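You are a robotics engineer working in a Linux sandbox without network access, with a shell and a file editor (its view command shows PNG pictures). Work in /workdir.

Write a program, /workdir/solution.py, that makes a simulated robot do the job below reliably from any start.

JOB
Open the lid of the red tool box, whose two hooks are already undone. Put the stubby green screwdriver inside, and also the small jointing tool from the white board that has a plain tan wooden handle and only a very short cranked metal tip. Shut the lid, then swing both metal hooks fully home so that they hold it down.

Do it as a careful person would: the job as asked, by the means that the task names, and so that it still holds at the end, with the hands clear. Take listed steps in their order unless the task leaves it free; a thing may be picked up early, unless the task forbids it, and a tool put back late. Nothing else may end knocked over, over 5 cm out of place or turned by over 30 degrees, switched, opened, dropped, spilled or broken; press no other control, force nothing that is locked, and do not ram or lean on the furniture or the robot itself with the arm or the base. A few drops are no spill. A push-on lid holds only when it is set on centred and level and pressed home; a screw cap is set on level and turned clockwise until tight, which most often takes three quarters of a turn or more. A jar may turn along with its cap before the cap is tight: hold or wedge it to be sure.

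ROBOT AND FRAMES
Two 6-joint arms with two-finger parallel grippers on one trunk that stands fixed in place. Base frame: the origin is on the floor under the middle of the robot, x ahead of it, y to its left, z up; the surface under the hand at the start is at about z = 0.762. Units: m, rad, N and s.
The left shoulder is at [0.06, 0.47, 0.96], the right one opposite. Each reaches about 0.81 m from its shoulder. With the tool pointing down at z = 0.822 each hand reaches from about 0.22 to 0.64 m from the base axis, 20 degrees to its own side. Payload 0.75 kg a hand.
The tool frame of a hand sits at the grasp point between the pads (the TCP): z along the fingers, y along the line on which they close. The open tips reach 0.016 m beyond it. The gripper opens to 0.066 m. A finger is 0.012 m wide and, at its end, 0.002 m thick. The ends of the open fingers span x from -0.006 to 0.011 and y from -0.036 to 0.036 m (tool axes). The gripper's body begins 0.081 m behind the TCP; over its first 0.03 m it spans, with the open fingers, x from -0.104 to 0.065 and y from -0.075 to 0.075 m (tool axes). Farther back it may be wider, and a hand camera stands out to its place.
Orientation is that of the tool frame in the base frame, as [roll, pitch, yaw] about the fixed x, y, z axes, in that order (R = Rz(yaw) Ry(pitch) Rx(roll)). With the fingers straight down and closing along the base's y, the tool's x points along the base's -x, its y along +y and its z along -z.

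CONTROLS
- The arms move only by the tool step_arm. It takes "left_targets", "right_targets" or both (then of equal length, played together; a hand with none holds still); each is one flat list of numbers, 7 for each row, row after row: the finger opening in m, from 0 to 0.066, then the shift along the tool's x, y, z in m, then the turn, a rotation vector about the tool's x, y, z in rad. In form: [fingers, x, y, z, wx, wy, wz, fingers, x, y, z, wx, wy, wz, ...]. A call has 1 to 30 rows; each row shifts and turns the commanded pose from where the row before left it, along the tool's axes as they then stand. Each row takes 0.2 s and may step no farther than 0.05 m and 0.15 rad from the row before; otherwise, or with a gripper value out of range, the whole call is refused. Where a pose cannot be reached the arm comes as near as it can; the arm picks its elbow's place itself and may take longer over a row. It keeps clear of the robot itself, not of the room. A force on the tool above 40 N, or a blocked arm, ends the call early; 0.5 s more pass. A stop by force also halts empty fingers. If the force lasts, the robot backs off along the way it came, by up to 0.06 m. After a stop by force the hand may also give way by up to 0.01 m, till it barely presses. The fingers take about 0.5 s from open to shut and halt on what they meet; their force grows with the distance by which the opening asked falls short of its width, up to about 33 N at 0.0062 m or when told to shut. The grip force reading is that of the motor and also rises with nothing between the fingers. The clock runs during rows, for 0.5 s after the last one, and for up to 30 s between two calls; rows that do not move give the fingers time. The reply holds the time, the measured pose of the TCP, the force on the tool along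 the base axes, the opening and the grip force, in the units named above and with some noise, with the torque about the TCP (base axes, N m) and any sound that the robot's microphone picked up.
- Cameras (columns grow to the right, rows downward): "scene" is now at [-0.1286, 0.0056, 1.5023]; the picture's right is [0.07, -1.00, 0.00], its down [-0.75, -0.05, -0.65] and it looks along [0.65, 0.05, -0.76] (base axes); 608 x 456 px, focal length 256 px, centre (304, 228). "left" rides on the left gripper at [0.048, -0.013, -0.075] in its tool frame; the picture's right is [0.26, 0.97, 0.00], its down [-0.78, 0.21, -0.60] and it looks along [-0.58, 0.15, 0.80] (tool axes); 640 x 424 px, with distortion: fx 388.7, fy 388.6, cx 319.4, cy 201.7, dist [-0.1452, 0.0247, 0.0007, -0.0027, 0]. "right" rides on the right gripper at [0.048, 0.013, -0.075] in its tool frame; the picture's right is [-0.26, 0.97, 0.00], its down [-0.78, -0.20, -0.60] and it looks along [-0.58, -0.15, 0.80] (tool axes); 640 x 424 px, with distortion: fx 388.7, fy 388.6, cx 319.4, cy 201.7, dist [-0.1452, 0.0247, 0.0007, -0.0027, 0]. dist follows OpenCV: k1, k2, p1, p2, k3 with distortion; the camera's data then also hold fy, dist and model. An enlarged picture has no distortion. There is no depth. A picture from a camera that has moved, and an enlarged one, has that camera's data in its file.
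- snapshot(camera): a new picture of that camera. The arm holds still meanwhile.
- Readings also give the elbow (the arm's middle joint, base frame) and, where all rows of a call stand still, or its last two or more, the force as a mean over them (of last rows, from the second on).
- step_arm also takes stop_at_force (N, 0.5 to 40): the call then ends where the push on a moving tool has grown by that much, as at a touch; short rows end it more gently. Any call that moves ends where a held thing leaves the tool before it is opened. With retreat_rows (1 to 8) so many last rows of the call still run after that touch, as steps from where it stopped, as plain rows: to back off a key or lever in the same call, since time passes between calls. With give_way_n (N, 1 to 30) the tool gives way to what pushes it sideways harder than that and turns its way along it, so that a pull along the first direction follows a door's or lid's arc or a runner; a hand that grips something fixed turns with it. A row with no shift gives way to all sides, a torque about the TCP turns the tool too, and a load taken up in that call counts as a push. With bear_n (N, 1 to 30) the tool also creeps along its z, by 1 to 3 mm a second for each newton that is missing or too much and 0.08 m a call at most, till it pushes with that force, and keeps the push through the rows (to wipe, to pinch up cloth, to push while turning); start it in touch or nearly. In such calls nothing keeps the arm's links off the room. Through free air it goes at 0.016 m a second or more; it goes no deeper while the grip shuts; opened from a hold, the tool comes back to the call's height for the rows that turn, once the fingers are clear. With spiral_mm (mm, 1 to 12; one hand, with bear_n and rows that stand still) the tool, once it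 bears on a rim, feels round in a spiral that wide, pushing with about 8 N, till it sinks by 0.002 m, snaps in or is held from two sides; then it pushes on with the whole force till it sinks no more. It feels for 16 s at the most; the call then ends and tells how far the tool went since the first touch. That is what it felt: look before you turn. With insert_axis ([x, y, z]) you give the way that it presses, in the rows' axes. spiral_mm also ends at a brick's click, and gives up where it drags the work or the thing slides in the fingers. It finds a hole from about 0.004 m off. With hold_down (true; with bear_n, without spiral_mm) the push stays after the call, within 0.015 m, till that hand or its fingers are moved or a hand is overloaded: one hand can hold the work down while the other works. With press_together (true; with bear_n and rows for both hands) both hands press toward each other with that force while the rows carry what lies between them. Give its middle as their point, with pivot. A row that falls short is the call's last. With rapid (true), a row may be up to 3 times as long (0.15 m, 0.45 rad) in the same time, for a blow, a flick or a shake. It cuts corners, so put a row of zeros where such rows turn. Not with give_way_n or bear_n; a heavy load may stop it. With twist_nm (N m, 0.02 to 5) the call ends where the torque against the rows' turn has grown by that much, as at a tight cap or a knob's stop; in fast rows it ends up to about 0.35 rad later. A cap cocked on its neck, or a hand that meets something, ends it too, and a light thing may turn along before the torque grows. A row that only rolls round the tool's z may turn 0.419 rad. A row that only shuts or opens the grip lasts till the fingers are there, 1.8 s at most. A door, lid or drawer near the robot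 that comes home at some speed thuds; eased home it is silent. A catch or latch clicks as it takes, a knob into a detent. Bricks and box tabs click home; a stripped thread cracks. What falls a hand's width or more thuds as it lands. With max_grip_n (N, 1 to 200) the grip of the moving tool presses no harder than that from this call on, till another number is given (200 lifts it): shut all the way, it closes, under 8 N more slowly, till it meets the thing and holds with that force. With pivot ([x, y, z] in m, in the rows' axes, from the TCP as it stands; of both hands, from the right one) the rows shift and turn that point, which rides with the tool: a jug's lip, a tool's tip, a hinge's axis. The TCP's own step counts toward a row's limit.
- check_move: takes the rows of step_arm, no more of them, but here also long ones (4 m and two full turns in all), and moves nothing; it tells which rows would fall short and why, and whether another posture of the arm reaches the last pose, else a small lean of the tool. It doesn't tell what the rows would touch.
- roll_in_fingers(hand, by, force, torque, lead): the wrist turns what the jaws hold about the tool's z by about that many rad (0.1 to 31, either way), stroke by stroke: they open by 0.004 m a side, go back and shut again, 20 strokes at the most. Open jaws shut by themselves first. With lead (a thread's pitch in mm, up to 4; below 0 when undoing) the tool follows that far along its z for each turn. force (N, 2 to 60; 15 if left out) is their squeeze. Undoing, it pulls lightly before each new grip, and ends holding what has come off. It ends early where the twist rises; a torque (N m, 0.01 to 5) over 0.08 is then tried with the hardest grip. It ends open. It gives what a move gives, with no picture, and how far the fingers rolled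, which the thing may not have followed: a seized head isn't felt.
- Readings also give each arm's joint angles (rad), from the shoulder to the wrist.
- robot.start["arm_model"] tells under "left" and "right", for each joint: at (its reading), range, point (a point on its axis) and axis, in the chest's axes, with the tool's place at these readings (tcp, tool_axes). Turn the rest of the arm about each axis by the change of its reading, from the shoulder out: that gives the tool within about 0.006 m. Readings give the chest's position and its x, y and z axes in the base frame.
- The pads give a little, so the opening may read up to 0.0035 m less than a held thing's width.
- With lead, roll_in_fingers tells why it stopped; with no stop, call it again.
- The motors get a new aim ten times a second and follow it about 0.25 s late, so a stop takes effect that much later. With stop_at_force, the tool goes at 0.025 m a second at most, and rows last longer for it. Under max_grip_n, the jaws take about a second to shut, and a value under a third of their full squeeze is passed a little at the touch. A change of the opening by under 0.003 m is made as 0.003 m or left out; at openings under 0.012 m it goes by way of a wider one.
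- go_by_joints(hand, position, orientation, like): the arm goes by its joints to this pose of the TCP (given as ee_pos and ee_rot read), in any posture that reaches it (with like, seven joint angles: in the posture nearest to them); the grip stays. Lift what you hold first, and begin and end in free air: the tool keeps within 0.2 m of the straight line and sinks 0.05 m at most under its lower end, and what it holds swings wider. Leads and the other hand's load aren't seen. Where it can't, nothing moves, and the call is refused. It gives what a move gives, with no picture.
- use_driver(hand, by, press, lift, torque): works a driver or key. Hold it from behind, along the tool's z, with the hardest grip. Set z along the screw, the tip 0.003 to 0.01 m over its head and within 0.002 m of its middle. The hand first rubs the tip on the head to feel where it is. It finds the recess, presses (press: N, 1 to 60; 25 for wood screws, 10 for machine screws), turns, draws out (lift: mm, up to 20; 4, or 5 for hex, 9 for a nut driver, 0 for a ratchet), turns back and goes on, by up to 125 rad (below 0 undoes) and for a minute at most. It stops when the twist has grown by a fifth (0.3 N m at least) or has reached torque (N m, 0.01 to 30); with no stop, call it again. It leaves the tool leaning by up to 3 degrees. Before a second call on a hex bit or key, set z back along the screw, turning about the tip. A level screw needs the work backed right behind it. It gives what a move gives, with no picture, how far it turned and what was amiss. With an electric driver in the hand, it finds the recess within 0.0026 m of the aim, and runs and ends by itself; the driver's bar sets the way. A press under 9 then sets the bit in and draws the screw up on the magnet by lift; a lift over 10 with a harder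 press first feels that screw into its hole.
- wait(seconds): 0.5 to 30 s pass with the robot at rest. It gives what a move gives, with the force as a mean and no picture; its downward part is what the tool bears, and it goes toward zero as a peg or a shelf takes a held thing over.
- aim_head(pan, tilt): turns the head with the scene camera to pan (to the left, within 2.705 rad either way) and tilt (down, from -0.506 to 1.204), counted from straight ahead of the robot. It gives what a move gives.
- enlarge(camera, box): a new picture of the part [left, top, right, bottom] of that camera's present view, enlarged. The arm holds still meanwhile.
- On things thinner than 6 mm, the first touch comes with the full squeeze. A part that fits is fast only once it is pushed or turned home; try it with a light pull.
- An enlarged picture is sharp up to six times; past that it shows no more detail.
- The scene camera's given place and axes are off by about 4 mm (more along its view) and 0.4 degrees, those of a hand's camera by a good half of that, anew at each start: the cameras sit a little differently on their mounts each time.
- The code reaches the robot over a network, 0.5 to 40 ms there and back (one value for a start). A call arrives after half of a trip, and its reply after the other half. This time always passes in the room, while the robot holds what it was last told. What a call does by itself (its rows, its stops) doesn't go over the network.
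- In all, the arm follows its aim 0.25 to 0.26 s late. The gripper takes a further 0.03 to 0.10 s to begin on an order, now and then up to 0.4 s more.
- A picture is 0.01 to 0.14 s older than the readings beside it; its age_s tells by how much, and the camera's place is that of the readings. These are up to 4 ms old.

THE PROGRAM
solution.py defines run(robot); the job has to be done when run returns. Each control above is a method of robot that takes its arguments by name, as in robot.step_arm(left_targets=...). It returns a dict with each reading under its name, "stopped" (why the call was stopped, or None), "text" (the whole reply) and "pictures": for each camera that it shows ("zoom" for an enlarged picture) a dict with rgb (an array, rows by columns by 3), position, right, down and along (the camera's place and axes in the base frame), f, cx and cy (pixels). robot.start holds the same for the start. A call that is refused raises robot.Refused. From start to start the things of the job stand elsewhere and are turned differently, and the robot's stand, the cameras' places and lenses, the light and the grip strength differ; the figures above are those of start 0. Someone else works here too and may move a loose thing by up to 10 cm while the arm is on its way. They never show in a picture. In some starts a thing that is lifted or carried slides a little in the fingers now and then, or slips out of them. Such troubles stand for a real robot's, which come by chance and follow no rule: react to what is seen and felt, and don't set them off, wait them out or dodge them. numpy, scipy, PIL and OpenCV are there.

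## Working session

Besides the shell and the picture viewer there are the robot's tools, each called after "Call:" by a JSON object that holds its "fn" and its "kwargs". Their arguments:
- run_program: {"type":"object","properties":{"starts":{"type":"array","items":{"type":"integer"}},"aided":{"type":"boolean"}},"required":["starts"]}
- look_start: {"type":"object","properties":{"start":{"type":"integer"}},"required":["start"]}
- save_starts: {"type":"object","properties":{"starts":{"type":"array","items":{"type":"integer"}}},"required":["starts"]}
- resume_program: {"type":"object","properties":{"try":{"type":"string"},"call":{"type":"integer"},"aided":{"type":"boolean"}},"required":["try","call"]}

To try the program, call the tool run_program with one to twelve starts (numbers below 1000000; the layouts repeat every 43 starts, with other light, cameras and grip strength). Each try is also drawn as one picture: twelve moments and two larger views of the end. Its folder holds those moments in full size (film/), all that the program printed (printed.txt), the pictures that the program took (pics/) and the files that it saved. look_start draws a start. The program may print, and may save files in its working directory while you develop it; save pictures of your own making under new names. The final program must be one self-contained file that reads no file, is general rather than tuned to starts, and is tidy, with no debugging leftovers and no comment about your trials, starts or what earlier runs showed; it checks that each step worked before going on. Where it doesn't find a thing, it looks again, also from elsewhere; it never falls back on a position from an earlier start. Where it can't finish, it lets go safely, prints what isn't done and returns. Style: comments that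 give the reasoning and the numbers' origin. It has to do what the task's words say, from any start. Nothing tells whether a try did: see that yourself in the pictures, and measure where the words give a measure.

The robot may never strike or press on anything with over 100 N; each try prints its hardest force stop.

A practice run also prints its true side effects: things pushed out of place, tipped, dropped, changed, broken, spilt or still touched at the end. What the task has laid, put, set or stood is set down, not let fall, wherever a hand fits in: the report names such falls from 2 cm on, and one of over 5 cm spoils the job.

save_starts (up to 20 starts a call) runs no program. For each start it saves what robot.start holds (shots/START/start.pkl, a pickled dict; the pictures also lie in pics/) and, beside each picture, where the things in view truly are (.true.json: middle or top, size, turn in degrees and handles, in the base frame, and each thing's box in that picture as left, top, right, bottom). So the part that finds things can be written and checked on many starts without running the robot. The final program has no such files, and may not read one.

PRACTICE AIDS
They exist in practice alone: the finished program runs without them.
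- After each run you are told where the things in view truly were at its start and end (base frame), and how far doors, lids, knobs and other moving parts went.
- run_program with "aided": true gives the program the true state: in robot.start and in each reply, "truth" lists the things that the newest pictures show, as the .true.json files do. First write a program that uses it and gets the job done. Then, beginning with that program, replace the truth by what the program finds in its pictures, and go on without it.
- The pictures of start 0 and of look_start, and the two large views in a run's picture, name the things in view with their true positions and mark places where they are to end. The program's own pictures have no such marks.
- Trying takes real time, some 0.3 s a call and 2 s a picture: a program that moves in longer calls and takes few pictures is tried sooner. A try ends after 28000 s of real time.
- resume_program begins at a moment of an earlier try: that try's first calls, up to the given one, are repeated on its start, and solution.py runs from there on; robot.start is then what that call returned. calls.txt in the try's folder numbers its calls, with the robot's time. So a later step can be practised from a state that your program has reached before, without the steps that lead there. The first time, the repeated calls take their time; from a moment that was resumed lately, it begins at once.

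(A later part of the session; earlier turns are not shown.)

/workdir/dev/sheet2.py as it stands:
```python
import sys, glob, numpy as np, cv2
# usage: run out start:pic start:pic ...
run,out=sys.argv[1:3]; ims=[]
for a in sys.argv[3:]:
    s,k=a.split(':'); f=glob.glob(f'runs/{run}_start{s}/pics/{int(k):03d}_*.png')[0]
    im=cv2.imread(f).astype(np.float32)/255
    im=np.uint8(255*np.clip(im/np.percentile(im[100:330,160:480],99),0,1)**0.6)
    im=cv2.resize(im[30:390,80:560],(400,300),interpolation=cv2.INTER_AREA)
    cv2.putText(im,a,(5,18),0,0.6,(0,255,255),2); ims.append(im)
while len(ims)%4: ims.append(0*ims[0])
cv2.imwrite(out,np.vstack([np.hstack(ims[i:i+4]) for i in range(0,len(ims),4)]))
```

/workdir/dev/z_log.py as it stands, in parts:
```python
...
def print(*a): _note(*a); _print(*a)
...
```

```bash
cd /workdir && sed -i 's/im\[30:390,80:560\],(400,300)/im[:,20:620],(390,276)/' dev/sheet2.py && python dev/sheet2.py 063 /tmp/x063.png 861:115 861:150 863:119 863:153 866:135 866:171 868:116 868:155 870:144 870:179 875:118 875:154 880:140 880:178 881:137 881:170 885:146 885:183 889:115 889:153 891:117 891:151 900:142 900:178
```

```text
(no output)
```

View /tmp/x063.png

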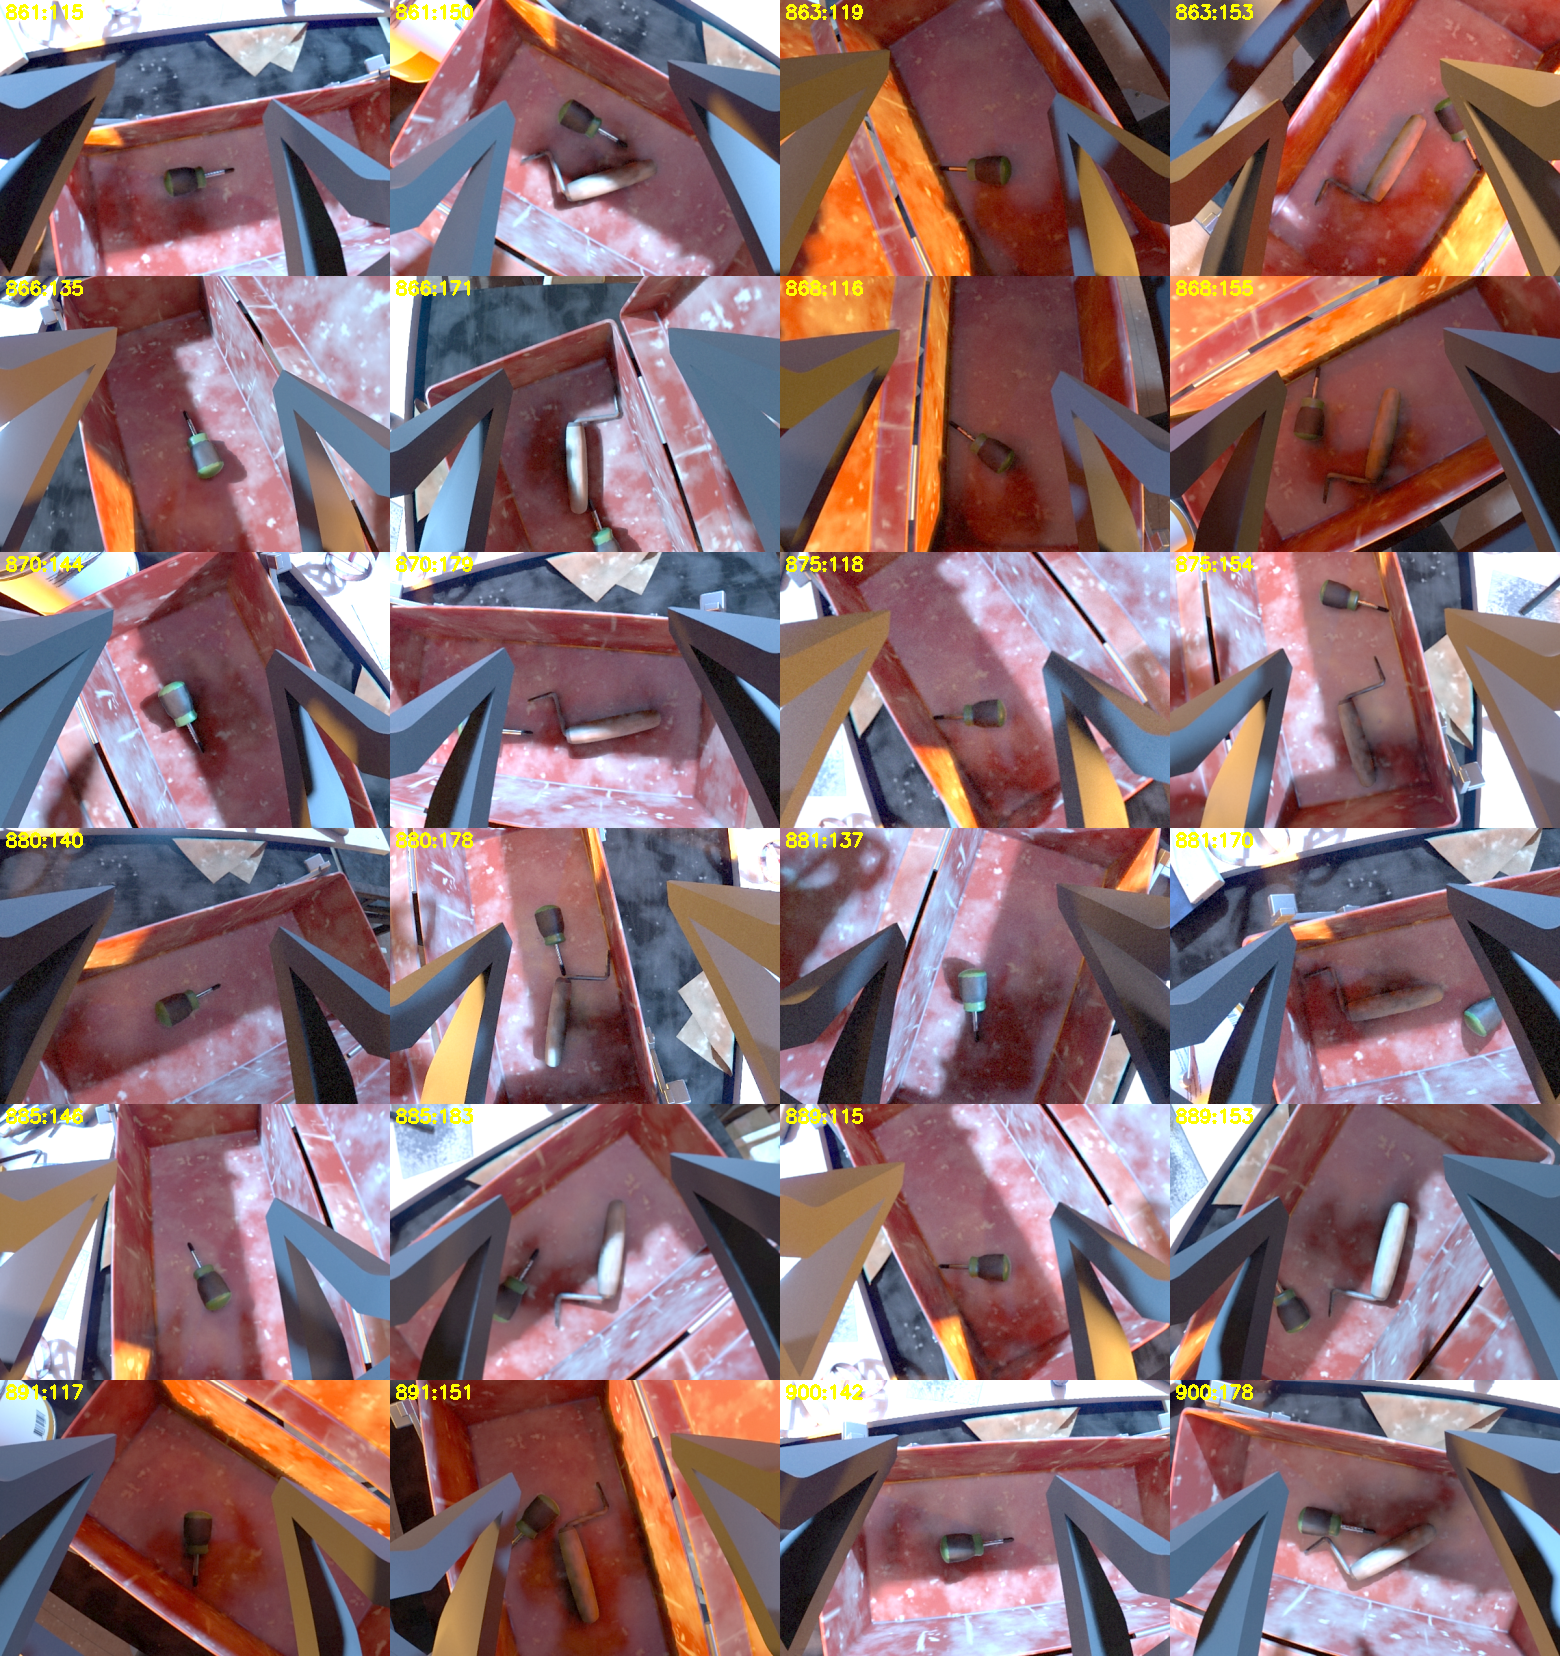

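Call:
{"fn": "run_program", "kwargs": {"starts": [903,907,908,912,915,919,922,926,930,937,944,952]}}

```text
start 903: the program ran to its end; ended at 489 s after 225 calls; force stops 0; side effects: none; picture: runs/064_start903/film.png
truly, at the start (base frame, m): tool box lid middle [0.407, 0.034, 0.915], turned to -0.0 degrees (shut 0.0, open 105.0); stubby screwdriver middle [0.38, 0.41, 0.939], turned -90.0 degrees; tool box middle [0.407, 0.034, 0.822], turned 73.0 degrees; short jointer middle [0.674, -0.233, 0.792], turned 67.0 degrees; lid middle [0.38, 0.41, 0.921], turned -90.0 degrees; emulsion tin middle [0.38, 0.41, 0.84], turned -90.0 degrees
truly, at the end (base frame, m): tool box lid middle [0.407, 0.034, 0.915], turned to -0.0 degrees (shut 0.0, open 105.0); tool box middle [0.407, 0.034, 0.822], turned 78.0 degrees; right tool box hook middle [0.534, 0.129, 0.889], turned to 0.0 degrees (shut 0.0, open 80.0); left tool box hook middle [0.485, -0.104, 0.889], turned to 0.0 degrees (shut 0.0, open 80.0); lid middle [0.38, 0.41, 0.921], turned -90.0 degrees; emulsion tin middle [0.38, 0.41, 0.84], turned -90.0 degrees
truly, parts that move: tool box lid turns from 0 (shut) to 105 (open) degrees: -0 at the start, -0 to 105 on the way, -0 at the end; right tool box hook turns from 0 (shut) to 80 (open) degrees: 50.3 at the start, -0 to 52.1 on the way, 0 at the end; left tool box hook turns from 0 (shut) to 80 (open) degrees: 50.5 at the start, -0 to 52 on the way, 0 at the end
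Both tools are in the box, the lid is shut and both hooks are home. The box stands 0.2 cm from its place.

start 907: the program ran to its end; ended at 718 s after 343 calls; force stops 0; side effects: none; picture: runs/064_start907/film.png
truly, at the start (base frame, m): tool box lid middle [0.388, -0.139, 0.915], turned to -0.0 degrees (shut 0.0, open 105.0); stubby screwdriver middle [0.38, 0.21, 0.939], turned -90.0 degrees; tool box middle [0.388, -0.139, 0.822], turned 69.0 degrees; short jointer middle [0.674, -0.433, 0.792], turned 67.0 degrees; left tool box hook middle [0.433, -0.31, 0.869], turned to 50.3 degrees (shut 0.0, open 80.0); lid middle [0.38, 0.21, 0.921], turned -90.0 degrees; emulsion tin middle [0.38, 0.21, 0.84], turned -90.0 degrees; tan rag middle [0.563, -0.213, 0.765], its own corners [[0.588, -0.122, 0.769], [0.509, -0.244, 0.763], [0.59, -0.302, 0.767], [0.51, -0.182, 0.763]], 62% lying open
truly, at the end (base frame, m): tool box lid middle [0.386, -0.132, 0.915], turned to -0.0 degrees (shut 0.0, open 105.0); tool box middle [0.385, -0.132, 0.822], turned 86.0 degrees; right tool box hook middle [0.497, -0.02, 0.889], turned to 0.0 degrees (shut 0.0, open 80.0); left tool box hook middle [0.482, -0.257, 0.889], turned to 0.0 degrees (shut 0.0, open 80.0); lid middle [0.38, 0.21, 0.921], turned -90.0 degrees
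truly, parts that move: tool box lid turns from 0 (shut) to 105 (open) degrees: -0 at the start, -0 to 105 on the way, -0 at the end; left tool box hook turns from 0 (shut) to 80 (open) degrees: 50.3 at the start, -0 to 52.2 on the way, 0 at the end; right tool box hook turns from 0 (shut) to 80 (open) degrees: 50.4 at the start, -0 to 52.3 on the way, 0 at the end
Trying again, as stopped in row 4 (right hand): the held thing left the tool; the commanded pose is now the measured one.
Trying again, as stopped in row 1 (right hand): the held thing left the tool; the commanded pose is now the measured one.
Trying again, as stopped in row 4 (right hand): the held thing left the tool; the commanded pose is now the measured one.
Trying again, as stopped in row 3 (right hand): the held thing left the tool; the commanded pose is now the measured one.
Both tools are in the box, the lid is shut and both hooks are home. The box stands 0.9 cm from its place.

start 908: the program ran to its end; ended at 400 s after 192 calls; force stops 0; side effects: none; picture: runs/064_start908/film.png
truly, at the start (base frame, m): tool box lid middle [0.358, -0.041, 0.915], turned to -0.0 degrees (shut 0.0, open 105.0); stubby screwdriver middle [0.38, 0.31, 0.939], turned -90.0 degrees; tool box middle [0.358, -0.041, 0.822], turned -107.0 degrees; short jointer middle [0.674, -0.333, 0.792], turned 67.0 degrees; right tool box hook middle [0.217, -0.147, 0.869], turned to 50.3 degrees (shut 0.0, open 80.0); left tool box hook middle [0.299, 0.126, 0.869], turned to 50.3 degrees (shut 0.0, open 80.0); lid middle [0.38, 0.31, 0.921], turned -90.0 degrees; emulsion tin middle [0.38, 0.31, 0.84], turned -90.0 degrees
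truly, at the end (base frame, m): tool box lid middle [0.362, -0.047, 0.915], turned to -0.0 degrees (shut 0.0, open 105.0); tool box middle [0.362, -0.047, 0.822], turned -107.0 degrees; right tool box hook middle [0.228, -0.131, 0.889], turned to 0.0 degrees (shut 0.0, open 80.0); left tool box hook middle [0.296, 0.097, 0.889], turned to 0.0 degrees (shut 0.0, open 80.0); lid middle [0.38, 0.31, 0.921], turned -90.0 degrees; emulsion tin middle [0.38, 0.31, 0.84], turned -90.0 degrees
truly, parts that move: tool box lid turns from 0 (shut) to 105 (open) degrees: -0 at the start, -0 to 105 on the way, -0 at the end; right tool box hook turns from 0 (shut) to 80 (open) degrees: 50.3 at the start, -0 to 51.8 on the way, 0 at the end; left tool box hook turns from 0 (shut) to 80 (open) degrees: 50.3 at the start, -0 to 51.7 on the way, 0 at the end; safety drawer slides from 0 (shut) to 330 (open) mm: 0 at the start, 0 to 0 on the way, 0 at the end
Both tools are in the box, the lid is shut and both hooks are home. The box stands 0.8 cm from its place.

start 912: the program ran to its end; ended at 407 s after 192 calls; force stops 0; side effects: none; picture: runs/064_start912/film.png
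truly, at the start (base frame, m): tool box lid middle [0.356, -0.088, 0.915], turned to -0.0 degrees (shut 0.0, open 105.0); stubby screwdriver middle [0.38, 0.31, 0.939], turned -90.0 degrees; tool box middle [0.356, -0.088, 0.822], turned -96.0 degrees; short jointer middle [0.674, -0.333, 0.792], turned 67.0 degrees; right tool box hook middle [0.237, -0.219, 0.869], turned to 50.3 degrees (shut 0.0, open 80.0); left tool box hook middle [0.267, 0.065, 0.869], turned to 50.3 degrees (shut 0.0, open 80.0); lid middle [0.38, 0.31, 0.921], turned -90.0 degrees; emulsion tin middle [0.38, 0.31, 0.84], turned -90.0 degrees; tan rag middle [0.563, -0.114, 0.765], its own corners [[0.588, -0.022, 0.769], [0.509, -0.144, 0.763], [0.59, -0.202, 0.767], [0.51, -0.082, 0.763]], 62% lying open
truly, at the end (base frame, m): tool box lid middle [0.358, -0.088, 0.915], turned to -0.0 degrees (shut 0.0, open 105.0); tool box middle [0.358, -0.088, 0.822], turned -96.0 degrees; right tool box hook middle [0.242, -0.195, 0.889], turned to 0.0 degrees (shut 0.0, open 80.0); left tool box hook middle [0.267, 0.042, 0.889], turned to 0.0 degrees (shut 0.0, open 80.0); lid middle [0.38, 0.31, 0.921], turned -90.0 degrees; emulsion tin middle [0.38, 0.31, 0.84], turned -90.0 degrees
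truly, parts that move: tool box lid turns from 0 (shut) to 105 (open) degrees: -0 at the start, -0 to 105 on the way, -0 at the end; right tool box hook turns from 0 (shut) to 80 (open) degrees: 50.3 at the start, -0 to 52.1 on the way, 0 at the end; left tool box hook turns from 0 (shut) to 80 (open) degrees: 50.3 at the start, -0 to 52.1 on the way, 0 at the end
Both tools are in the box, the lid is shut and both hooks are home. The box stands 0.1 cm from its place.

start 915: the program ran to its end; ended at 388 s after 177 calls; force stops 0; side effects: none; picture: runs/064_start915/film.png
truly, at the start (base frame, m): tool box lid middle [0.406, -0.103, 0.915], turned to -0.0 degrees (shut 0.0, open 105.0); stubby screwdriver middle [0.38, 0.31, 0.939], turned -90.0 degrees; tool box middle [0.407, -0.103, 0.822], turned -115.0 degrees; short jointer middle [0.674, -0.333, 0.792], turned 67.0 degrees; right tool box hook middle [0.252, -0.189, 0.869], turned to 50.4 degrees (shut 0.0, open 80.0); left tool box hook middle [0.372, 0.07, 0.869], turned to 50.2 degrees (shut 0.0, open 80.0); lid middle [0.38, 0.31, 0.921], turned -90.0 degrees; emulsion tin middle [0.38, 0.31, 0.84], turned -90.0 degrees
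truly, at the end (base frame, m): tool box lid middle [0.407, -0.107, 0.915], turned to -0.0 degrees (shut 0.0, open 105.0); tool box middle [0.408, -0.107, 0.822], turned -114.0 degrees; right tool box hook middle [0.263, -0.172, 0.889], turned to 0.0 degrees (shut 0.0, open 80.0); left tool box hook middle [0.362, 0.045, 0.889], turned to 0.0 degrees (shut 0.0, open 80.0); lid middle [0.38, 0.31, 0.921], turned -90.0 degrees; emulsion tin middle [0.38, 0.31, 0.84], turned -90.0 degrees
truly, parts that move: tool box lid turns from 0 (shut) to 105 (open) degrees: -0 at the start, -0 to 105 on the way, -0 at the end; right tool box hook turns from 0 (shut) to 80 (open) degrees: 50.4 at the start, -0 to 51.5 on the way, 0 at the end; left tool box hook turns from 0 (shut) to 80 (open) degrees: 50.2 at the start, -0 to 51.1 on the way, 0 at the end; safety drawer slides from 0 (shut) to 330 (open) mm: 0 at the start, 0 to 0 on the way, 0 at the end
Both tools are in the box, the lid is shut and both hooks are home. The box stands 0.4 cm from its place.

start 919: the program ran to its end; ended at 429 s after 213 calls; force stops 0; side effects: none; picture: runs/064_start919/film.png
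truly, at the start (base frame, m): tool box lid middle [0.393, -0.154, 0.915], turned to -0.0 degrees (shut 0.0, open 105.0); stubby screwdriver middle [0.38, 0.26, 0.939], turned -90.0 degrees; tool box middle [0.393, -0.154, 0.822], turned -61.0 degrees; short jointer middle [0.674, -0.383, 0.792], turned 67.0 degrees; right tool box hook middle [0.371, -0.33, 0.87], turned to 50.0 degrees (shut 0.0, open 80.0); left tool box hook middle [0.232, -0.08, 0.869], turned to 50.8 degrees (shut 0.0, open 80.0); lid middle [0.38, 0.26, 0.921], turned -90.0 degrees; emulsion tin middle [0.38, 0.26, 0.84], turned -90.0 degrees
truly, at the end (base frame, m): tool box lid middle [0.394, -0.154, 0.915], turned to -0.0 degrees (shut 0.0, open 105.0); tool box middle [0.395, -0.154, 0.822], turned -61.0 degrees; right tool box hook middle [0.362, -0.309, 0.889], turned to 0.0 degrees (shut 0.0, open 80.0); left tool box hook middle [0.245, -0.101, 0.889], turned to 0.0 degrees (shut 0.0, open 80.0); lid middle [0.38, 0.26, 0.921], turned -90.0 degrees
truly, parts that move: tool box lid turns from 0 (shut) to 105 (open) degrees: -0 at the start, -0 to 105 on the way, -0 at the end; right tool box hook turns from 0 (shut) to 80 (open) degrees: 50 at the start, -0 to 52 on the way, 0 at the end; left tool box hook turns from 0 (shut) to 80 (open) degrees: 50.8 at the start, -0 to 52.7 on the way, 0 at the end
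Both tools are in the box, the lid is shut and both hooks are home. The box stands 0.1 cm from its place.

start 922: the program ran to its end; ended at 399 s after 189 calls; force stops 0; side effects: none; picture: runs/064_start922/film.png
truly, at the start (base frame, m): tool box lid middle [0.373, -0.114, 0.915], turned to -0.0 degrees (shut 0.0, open 105.0); stubby screwdriver middle [0.38, 0.31, 0.939], turned -90.0 degrees; tool box middle [0.373, -0.114, 0.822], turned -96.0 degrees; short jointer middle [0.674, -0.333, 0.792], turned 67.0 degrees; right tool box hook middle [0.254, -0.245, 0.869], turned to 50.3 degrees (shut 0.0, open 80.0); left tool box hook middle [0.285, 0.039, 0.869], turned to 50.3 degrees (shut 0.0, open 80.0); lid middle [0.38, 0.31, 0.921], turned -90.0 degrees; emulsion tin middle [0.38, 0.31, 0.84], turned -90.0 degrees
truly, at the end (base frame, m): tool box lid middle [0.384, -0.11, 0.915], turned to -0.0 degrees (shut 0.0, open 105.0); tool box middle [0.384, -0.11, 0.822], turned -98.0 degrees; right tool box hook middle [0.265, -0.214, 0.889], turned to 0.0 degrees (shut 0.0, open 80.0); left tool box hook middle [0.297, 0.022, 0.889], turned to 0.0 degrees (shut 0.0, open 80.0); lid middle [0.38, 0.31, 0.921], turned -90.0 degrees; emulsion tin middle [0.38, 0.31, 0.84], turned -90.0 degrees
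truly, parts that move: tool box lid turns from 0 (shut) to 105 (open) degrees: -0 at the start, -0 to 105 on the way, -0 at the end; right tool box hook turns from 0 (shut) to 80 (open) degrees: 50.3 at the start, -0 to 51.9 on the way, 0 at the end; left tool box hook turns from 0 (shut) to 80 (open) degrees: 50.3 at the start, -0 to 51.8 on the way, 0 at the end
Both tools are in the box, the lid is shut and both hooks are home. The box stands 0.9 cm from its place.

start 926: the program ran to its end; ended at 535 s after 250 calls; force stops 0; side effects: none; picture: runs/064_start926/film.png
truly, at the start (base frame, m): tool box lid middle [0.366, -0.136, 0.915], turned to -0.0 degrees (shut 0.0, open 105.0); stubby screwdriver middle [0.38, 0.21, 0.939], turned -90.0 degrees; tool box middle [0.366, -0.136, 0.822], turned 69.0 degrees; short jointer middle [0.674, -0.433, 0.792], turned 67.0 degrees; left tool box hook middle [0.411, -0.307, 0.869], turned to 50.3 degrees (shut 0.0, open 80.0); lid middle [0.38, 0.21, 0.921], turned -90.0 degrees; emulsion tin middle [0.38, 0.21, 0.84], turned -90.0 degrees; tan rag middle [0.563, -0.214, 0.765], its own corners [[0.588, -0.122, 0.769], [0.509, -0.244, 0.763], [0.59, -0.302, 0.767], [0.51, -0.182, 0.763]], 62% lying open
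truly, at the end (base frame, m): tool box lid middle [0.344, -0.13, 0.915], turned to -0.0 degrees (shut 0.0, open 105.0); tool box middle [0.343, -0.13, 0.822], turned 80.0 degrees; right tool box hook middle [0.467, -0.031, 0.889], turned to 0.0 degrees (shut 0.0, open 80.0); left tool box hook middle [0.425, -0.266, 0.889], turned to 0.0 degrees (shut 0.0, open 80.0); lid middle [0.38, 0.21, 0.921], turned -90.0 degrees
truly, parts that move: tool box lid turns from 0 (shut) to 105 (open) degrees: -0 at the start, -0 to 105 on the way, -0 at the end; left tool box hook turns from 0 (shut) to 80 (open) degrees: 50.3 at the start, -0 to 52 on the way, 0 at the end; right tool box hook turns from 0 (shut) to 80 (open) degrees: 50.3 at the start, -0 to 52.1 on the way, 0 at the end
Trying again, as stopped in row 5 (left hand): the held thing left the tool; the commanded pose is now the measured one.
Both tools are in the box, the lid is shut and both hooks are home. The box stands 2.4 cm from its place.

start 930: the program ran to its end; ended at 409 s after 193 calls; force stops 0; side effects: none; picture: runs/064_start930/film.png
truly, at the start (base frame, m): tool box lid middle [0.406, -0.111, 0.915], turned to -0.0 degrees (shut 0.0, open 105.0); stubby screwdriver middle [0.38, 0.26, 0.939], turned -90.0 degrees; tool box middle [0.406, -0.111, 0.822], turned -79.0 degrees; short jointer middle [0.674, -0.383, 0.792], turned 67.0 degrees; right tool box hook middle [0.331, -0.272, 0.869], turned to 50.3 degrees (shut 0.0, open 80.0); left tool box hook middle [0.276, 0.009, 0.869], turned to 51.1 degrees (shut 0.0, open 80.0); lid middle [0.38, 0.26, 0.921], turned -90.0 degrees; emulsion tin middle [0.38, 0.26, 0.84], turned -90.0 degrees
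truly, at the end (base frame, m): tool box lid middle [0.406, -0.11, 0.915], turned to -0.0 degrees (shut 0.0, open 105.0); tool box middle [0.406, -0.11, 0.822], turned -80.0 degrees; right tool box hook middle [0.325, -0.246, 0.889], turned to 0.0 degrees (shut 0.0, open 80.0); left tool box hook middle [0.282, -0.012, 0.889], turned to 0.0 degrees (shut 0.0, open 80.0); lid middle [0.38, 0.26, 0.921], turned -90.0 degrees
truly, parts that move: tool box lid turns from 0 (shut) to 105 (open) degrees: -0 at the start, -0 to 105 on the way, -0 at the end; right tool box hook turns from 0 (shut) to 80 (open) degrees: 50.3 at the start, -0 to 52.2 on the way, 0 at the end; left tool box hook turns from 0 (shut) to 80 (open) degrees: 51.1 at the start, -0 to 52.8 on the way, 0 at the end
Both tools are in the box, the lid is shut and both hooks are home. The box stands 0.2 cm from its place.

start 937: the program ran to its end; ended at 609 s after 260 calls; force stops 0; side effects: none; picture: runs/064_start937/film.png
truly, at the start (base frame, m): tool box lid middle [0.365, -0.082, 0.915], turned to -0.0 degrees (shut 0.0, open 105.0); stubby screwdriver middle [0.38, 0.26, 0.939], turned -90.0 degrees; tool box middle [0.365, -0.082, 0.822], turned 112.0 degrees; short jointer middle [0.674, -0.383, 0.792], turned 67.0 degrees; right tool box hook middle [0.408, 0.09, 0.87], turned to 50.2 degrees (shut 0.0, open 80.0); lid middle [0.38, 0.26, 0.921], turned -90.0 degrees; emulsion tin middle [0.38, 0.26, 0.84], turned -90.0 degrees; tan rag middle [0.563, -0.163, 0.765], its own corners [[0.588, -0.072, 0.768], [0.509, -0.194, 0.762], [0.59, -0.252, 0.767], [0.51, -0.132, 0.763]], 62% lying open
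truly, at the end (base frame, m): tool box lid middle [0.364, -0.089, 0.915], turned to -0.0 degrees (shut 0.0, open 105.0); tool box middle [0.364, -0.089, 0.822], turned 111.0 degrees; right tool box hook middle [0.418, 0.06, 0.889], turned to 0.0 degrees (shut 0.0, open 80.0); left tool box hook middle [0.505, -0.162, 0.889], turned to 0.0 degrees (shut 0.0, open 80.0); lid middle [0.38, 0.26, 0.921], turned -90.0 degrees
truly, parts that move: tool box lid turns from 0 (shut) to 105 (open) degrees: -0 at the start, -0 to 105 on the way, -0 at the end; right tool box hook turns from 0 (shut) to 80 (open) degrees: 50.2 at the start, -0 to 51.8 on the way, 0 at the end; left tool box hook turns from 0 (shut) to 80 (open) degrees: 50 at the start, -0 to 51.5 on the way, 0 at the end; safety drawer slides from 0 (shut) to 330 (open) mm: 0 at the start, 0 to 0 on the way, 0 at the end
Trying again, as stopped in row 5 (left hand): the held thing left the tool; the commanded pose is now the measured one.
Trying again, as stopped in row 5 (right hand): the held thing left the tool; the commanded pose is now the measured one.
Both tools are in the box, the lid is shut and both hooks are home. The box stands 0.9 cm from its place.

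start 944: the program ran to its end; ended at 412 s after 193 calls; force stops 0; side effects: none; picture: runs/064_start944/film.png
truly, at the start (base frame, m): tool box lid middle [0.39, 0.016, 0.915], turned to -0.0 degrees (shut 0.0, open 105.0); stubby screwdriver middle [0.38, 0.41, 0.939], turned -90.0 degrees; tool box middle [0.39, 0.016, 0.822], turned -79.0 degrees; short jointer middle [0.674, -0.233, 0.792], turned 67.0 degrees; right tool box hook middle [0.316, -0.145, 0.869], turned to 50.3 degrees (shut 0.0, open 80.0); left tool box hook middle [0.259, 0.135, 0.869], turned to 50.3 degrees (shut 0.0, open 80.0); lid middle [0.38, 0.41, 0.921], turned -90.0 degrees; emulsion tin middle [0.38, 0.41, 0.84], turned -90.0 degrees
truly, at the end (base frame, m): tool box lid middle [0.392, 0.015, 0.915], turned to -0.0 degrees (shut 0.0, open 105.0); tool box middle [0.392, 0.015, 0.822], turned -79.0 degrees; right tool box hook middle [0.313, -0.122, 0.889], turned to 0.0 degrees (shut 0.0, open 80.0); left tool box hook middle [0.266, 0.112, 0.889], turned to 0.0 degrees (shut 0.0, open 80.0); lid middle [0.38, 0.41, 0.921], turned -90.0 degrees; emulsion tin middle [0.38, 0.41, 0.84], turned -90.0 degrees
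truly, parts that move: tool box lid turns from 0 (shut) to 105 (open) degrees: -0 at the start, -0 to 105 on the way, -0 at the end; right tool box hook turns from 0 (shut) to 80 (open) degrees: 50.3 at the start, -0 to 52.1 on the way, 0 at the end; left tool box hook turns from 0 (shut) to 80 (open) degrees: 50.3 at the start, -0 to 52 on the way, 0 at the end; safety drawer slides from 0 (shut) to 330 (open) mm: 0 at the start, 0 to 0 on the way, 0 at the end
Both tools are in the box, the lid is shut and both hooks are home. The box stands 0.1 cm from its place.

start 952: the program ran to its end; ended at 496 s after 207 calls; force stops 0; side effects: none; picture: runs/064_start952/film.png
truly, at the start (base frame, m): tool box lid middle [0.415, -0.211, 0.915], turned to -0.0 degrees (shut 0.0, open 105.0); stubby screwdriver middle [0.43, 0.16, 0.939], turned -90.0 degrees; tool box middle [0.415, -0.211, 0.822], turned 127.0 degrees; short jointer middle [0.724, -0.483, 0.792], turned 67.0 degrees; lid middle [0.43, 0.16, 0.921], turned -90.0 degrees
truly, at the end (base frame, m): tool box lid middle [0.395, -0.197, 0.915], turned to -0.0 degrees (shut 0.0, open 105.0); tool box middle [0.395, -0.198, 0.822], turned 108.0 degrees; right tool box hook middle [0.456, -0.052, 0.889], turned to 0.0 degrees (shut 0.0, open 80.0); left tool box hook middle [0.532, -0.277, 0.889], turned to 0.0 degrees (shut 0.0, open 80.0)
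truly, parts that move: tool box lid turns from 0 (shut) to 105 (open) degrees: -0 at the start, -0 to 105 on the way, -0 at the end; left tool box hook turns from 0 (shut) to 80 (open) degrees: 50.2 at the start, -0 to 52 on the way, 0 at the end; right tool box hook turns from 0 (shut) to 80 (open) degrees: 50.4 at the start, -0 to 52.5 on the way, 0 at the end; safety drawer slides from 0 (shut) to 330 (open) mm: 0 at the start, 0 to 0 on the way, 0 at the end; fixings drawer slides from 0 (shut) to 330 (open) mm: 0 at the start, 0 to 0 on the way, 0 at the end
Both tools are in the box, the lid is shut and both hooks are home. The box stands 2.6 cm from its place.
```

```bash
cd /workdir; python dev/inside.py 064; for s in 907 926 937; do ls runs/064_start$s/pics/*.png | xargs -n1 basename | tr '\n' ' ' | sed 's/.png//g; s/_zoom/z/g; s/_left/l/g; s/_right/r/g'; echo; done; cmp solution.py final_v4.py && echo same; grep -n -i "open(\|start [0-9]\|trial\|earlier run\|layout\|truth\|pickle\|debug" solution.py | grep -v "arms.open\|def open"; grep -c "print(" solution.py; sed -n 1,22p solution.py
```

```text
runs/064_start903 ['146_left.png', '183_right.png']
runs/064_start907 ['150_left.png', '308_right.png']
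runs/064_start908 ['117_left.png', '154_right.png', '172_left.png']
runs/064_start912 ['119_left.png', '153_right.png']
runs/064_start915 ['109_left.png', '149_right.png']
runs/064_start919 ['136_left.png', '172_right.png', '192_right.png']
runs/064_start922 ['117_left.png', '153_right.png']
runs/064_start926 ['176_left.png', '211_right.png', '228_left.png']
runs/064_start930 ['116_left.png', '154_right.png', '173_right.png']
runs/064_start937 ['148_left.png', '216_right.png']
runs/064_start944 ['116_left.png', '155_right.png', '175_right.png']
runs/064_start952 ['088_left.png', '135_left.png', '171_right.png']
000l 000r 000_scene 006z 007z 008z 012l 016l 022r 026r 029z 030z 032z 036l 040z 041z 043z 044z 048r 052z 053z 059l 068r 085z 086z 091r 098l 116z 117z 122l 125l 128l 139l 150l 154z 155z 160r 164r 166r 177z 178z 179z 183r 187z 188z 191r 195r 197r 206z 207z 209z 213r 216z 217z 221r 224r 226r 237z 238z 239z 244r 247z 248z 251r 255r 257r 268z 269z 270z 275r 278z 279z 283r 286r 288r 296r 308r 311z 312z 315r 324l 340z 341z 344r 354z 355z 358r 361z 362z 367l 376z 377z 381l 386z 387z 
000l 000r 000_scene 006z 007z 008z 012l 016l 022r 026r 029z 030z 032z 036l 040z 041z 043z 044z 048r 052z 053z 059l 069r 085z 086z 092r 099l 114z 115z 120l 123l 125l 136z 137z 139z 143l 146z 147z 151l 155l 157l 165l 176l 181z 182z 186r 190r 192r 200r 211r 214z 215z 219r 228l 243z 244z 248r 257z 258z 261r 265z 266z 270l 280z 281z 284l 288z 289z 
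000l 000r 000_scene 006z 007z 008z 012l 016l 022r 026r 030z 031z 033z 037l 041z 042z 044z 045z 049r 052z 054z 060r 070l 085z 086z 091l 095l 097l 108z 109z 111z 115l 119z 120z 124l 127l 129l 138l 148l 152z 153z 158r 161r 163r 174z 175z 176z 181r 184z 185z 189r 192r 194r 205r 216r 219z 220z 223l 232r 247z 248z 253r 262z 263z 268r 271r 274r 278z 279z 283l 292z 293z 297l 300z 301z 
same
4
"""Puts the stubby screwdriver and the short jointer into the red tool box and hooks its lid shut.

Things are found by fitting their known shapes to the pictures.  The same fits of the box tell
how far each arm truly is from where its motors say.  Every move is planned against a model of
the arms and of what stands on the bench, since the box leaves them little room and reach.

The job goes in steps: open the lid, stow each tool, shut the lid, push each hook home.  Before
every step the robot looks afresh at how things stand, so one that has failed, a tool that has
slipped or a thing that someone has moved only means that the step is planned and done again.
"""
import copy
import itertools
from collections import namedtuple
from contextlib import suppress
from functools import partial

import cv2
import numpy as np
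from scipy.interpolate import interp1d
from scipy.ndimage import maximum_filter1d
from scipy.spatial.transform import Rotation
```

```bash
cd /workdir && python dev/sheet2.py 064 /tmp/x064.png 903:146 903:183 907:150 907:308 908:117 908:154 912:119 912:153 915:109 915:149 919:136 919:172 922:117 922:153 926:176 926:211 930:116 930:154 937:148 937:216 944:116 944:155 952:135 952:171; grep -n -i "left the tool\|thud" runs/064_start907/calls.txt runs/064_start926/calls.txt runs/064_start937/calls.txt | cut -c1-220 | head -12
```

```text
(no output)
```

View /tmp/x064.png

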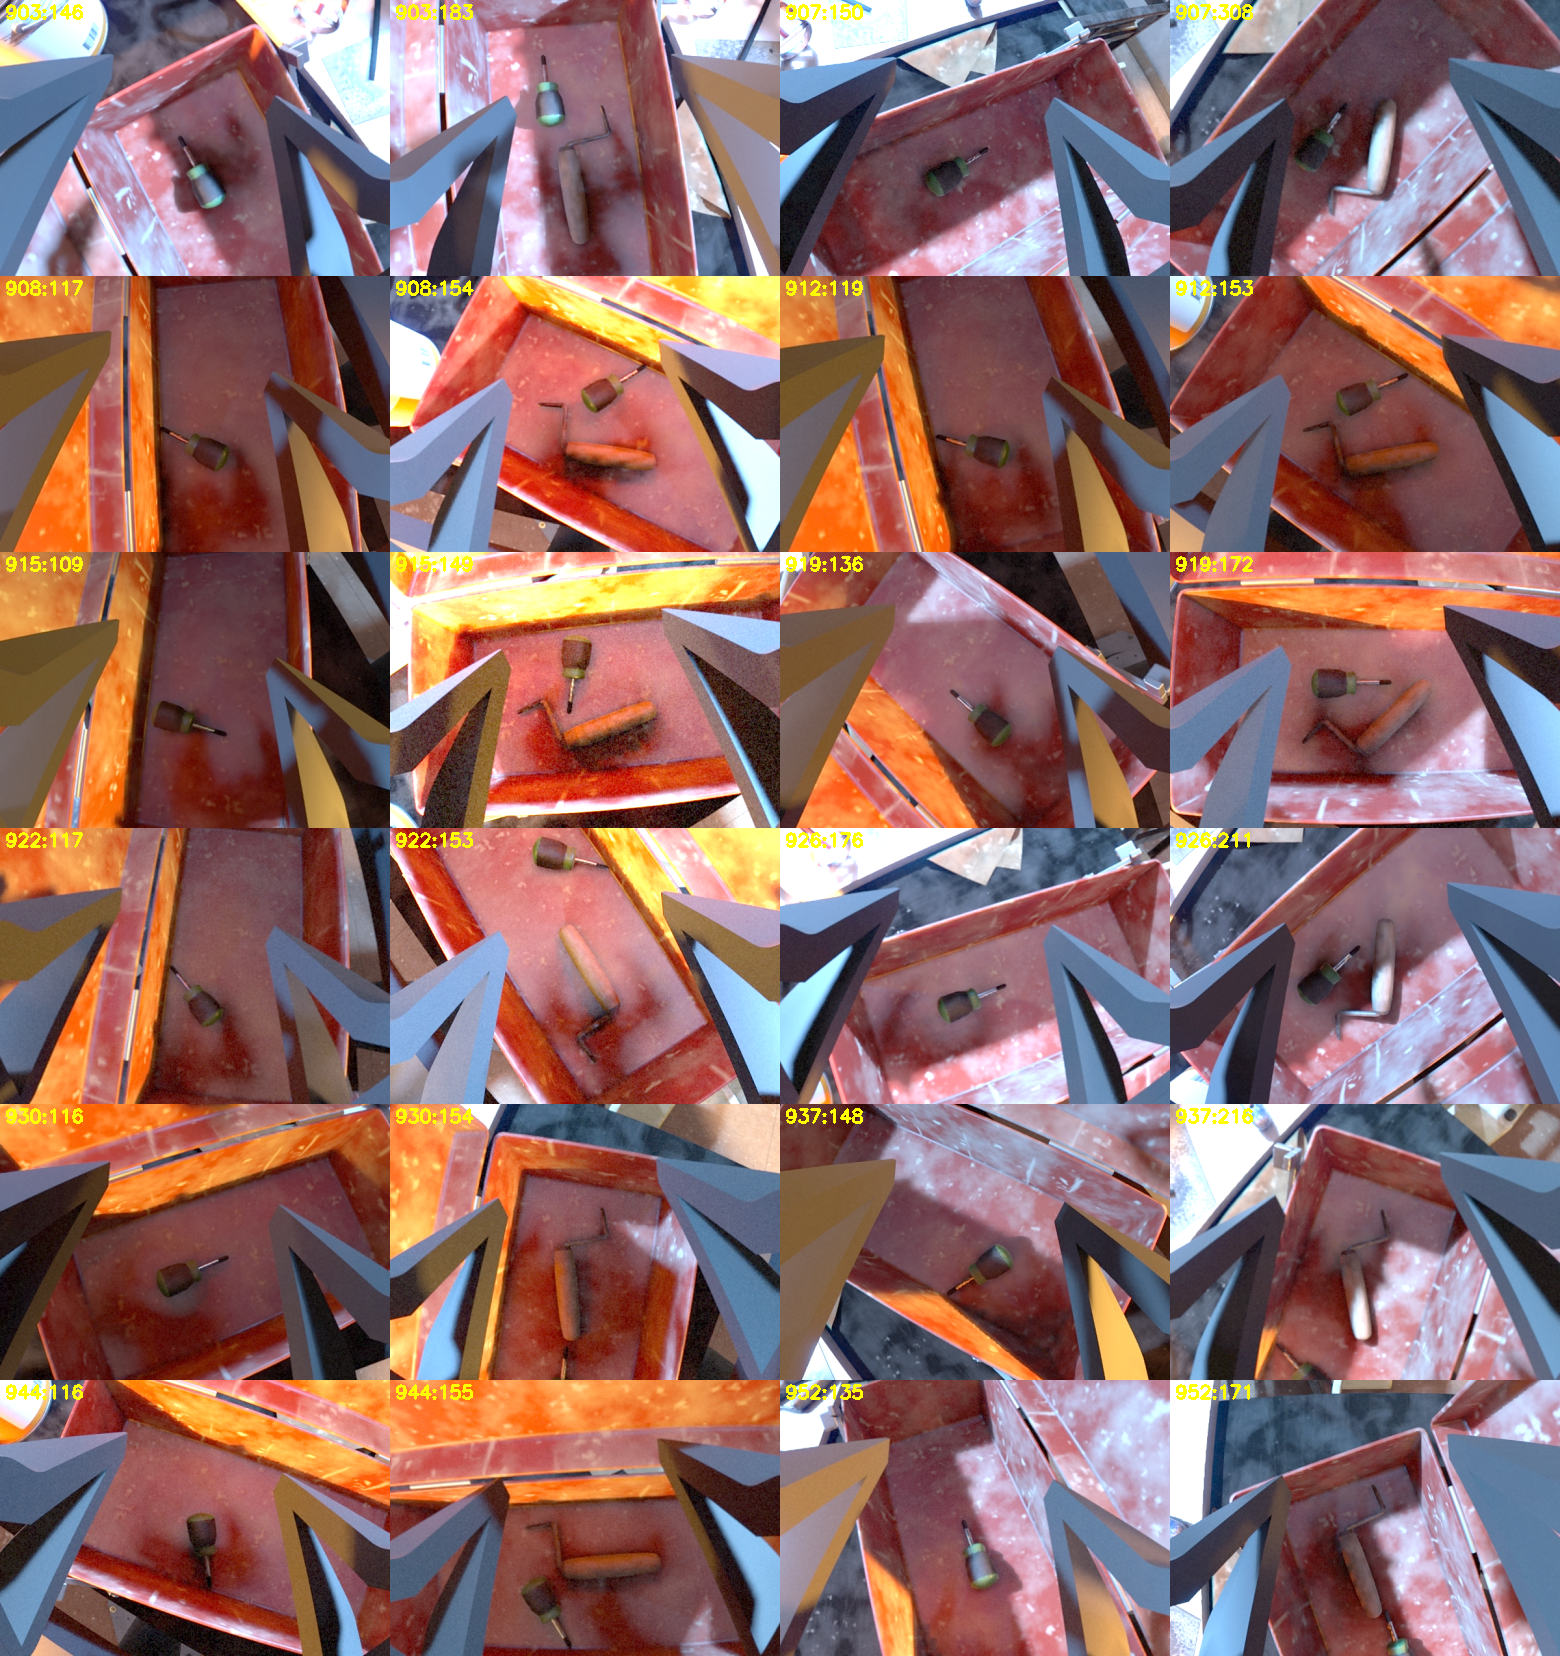

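View /workdir/runs/064_start907/film.png

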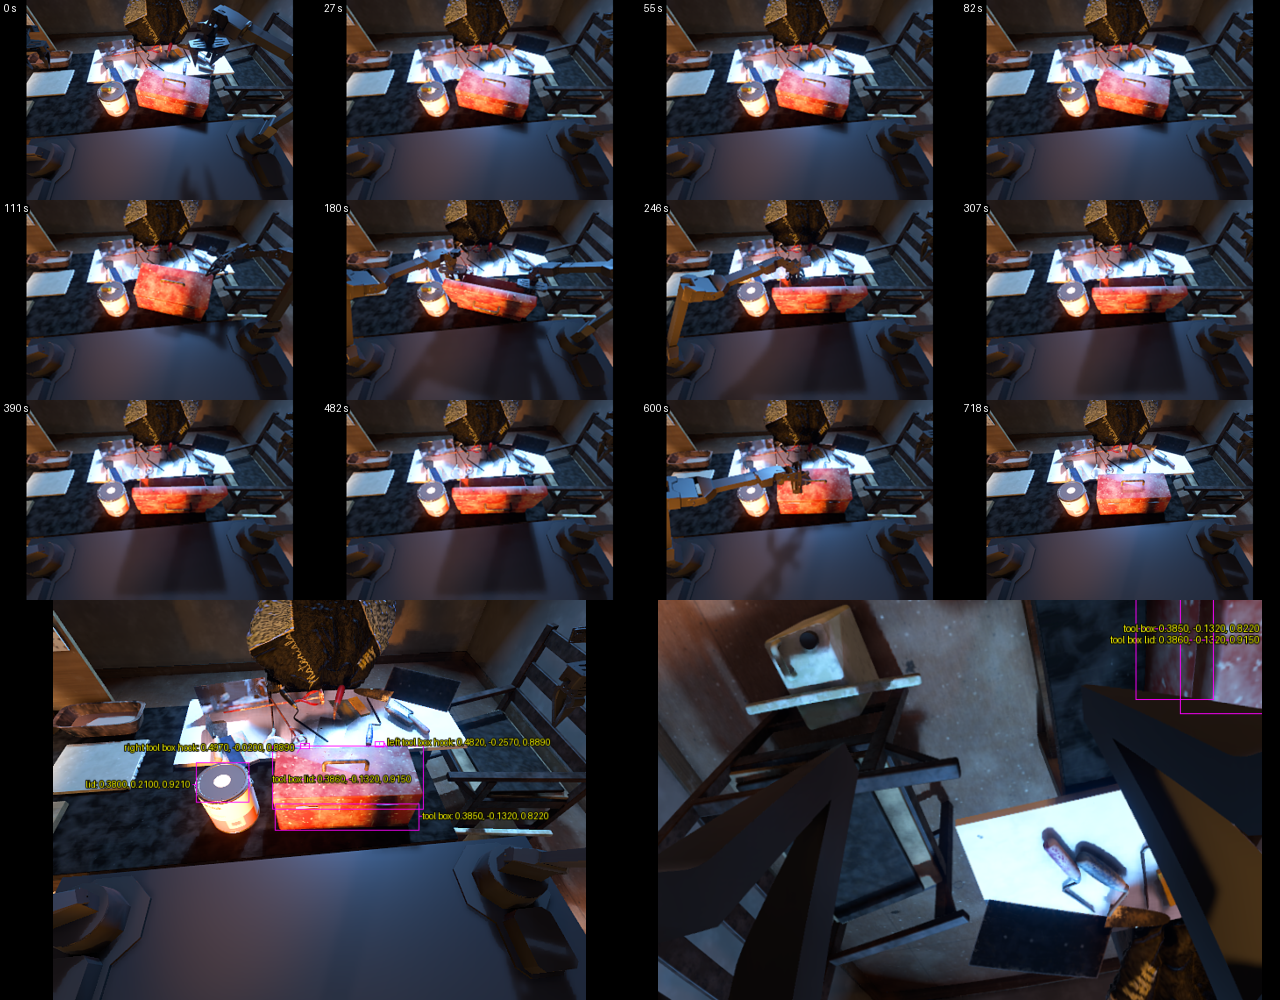

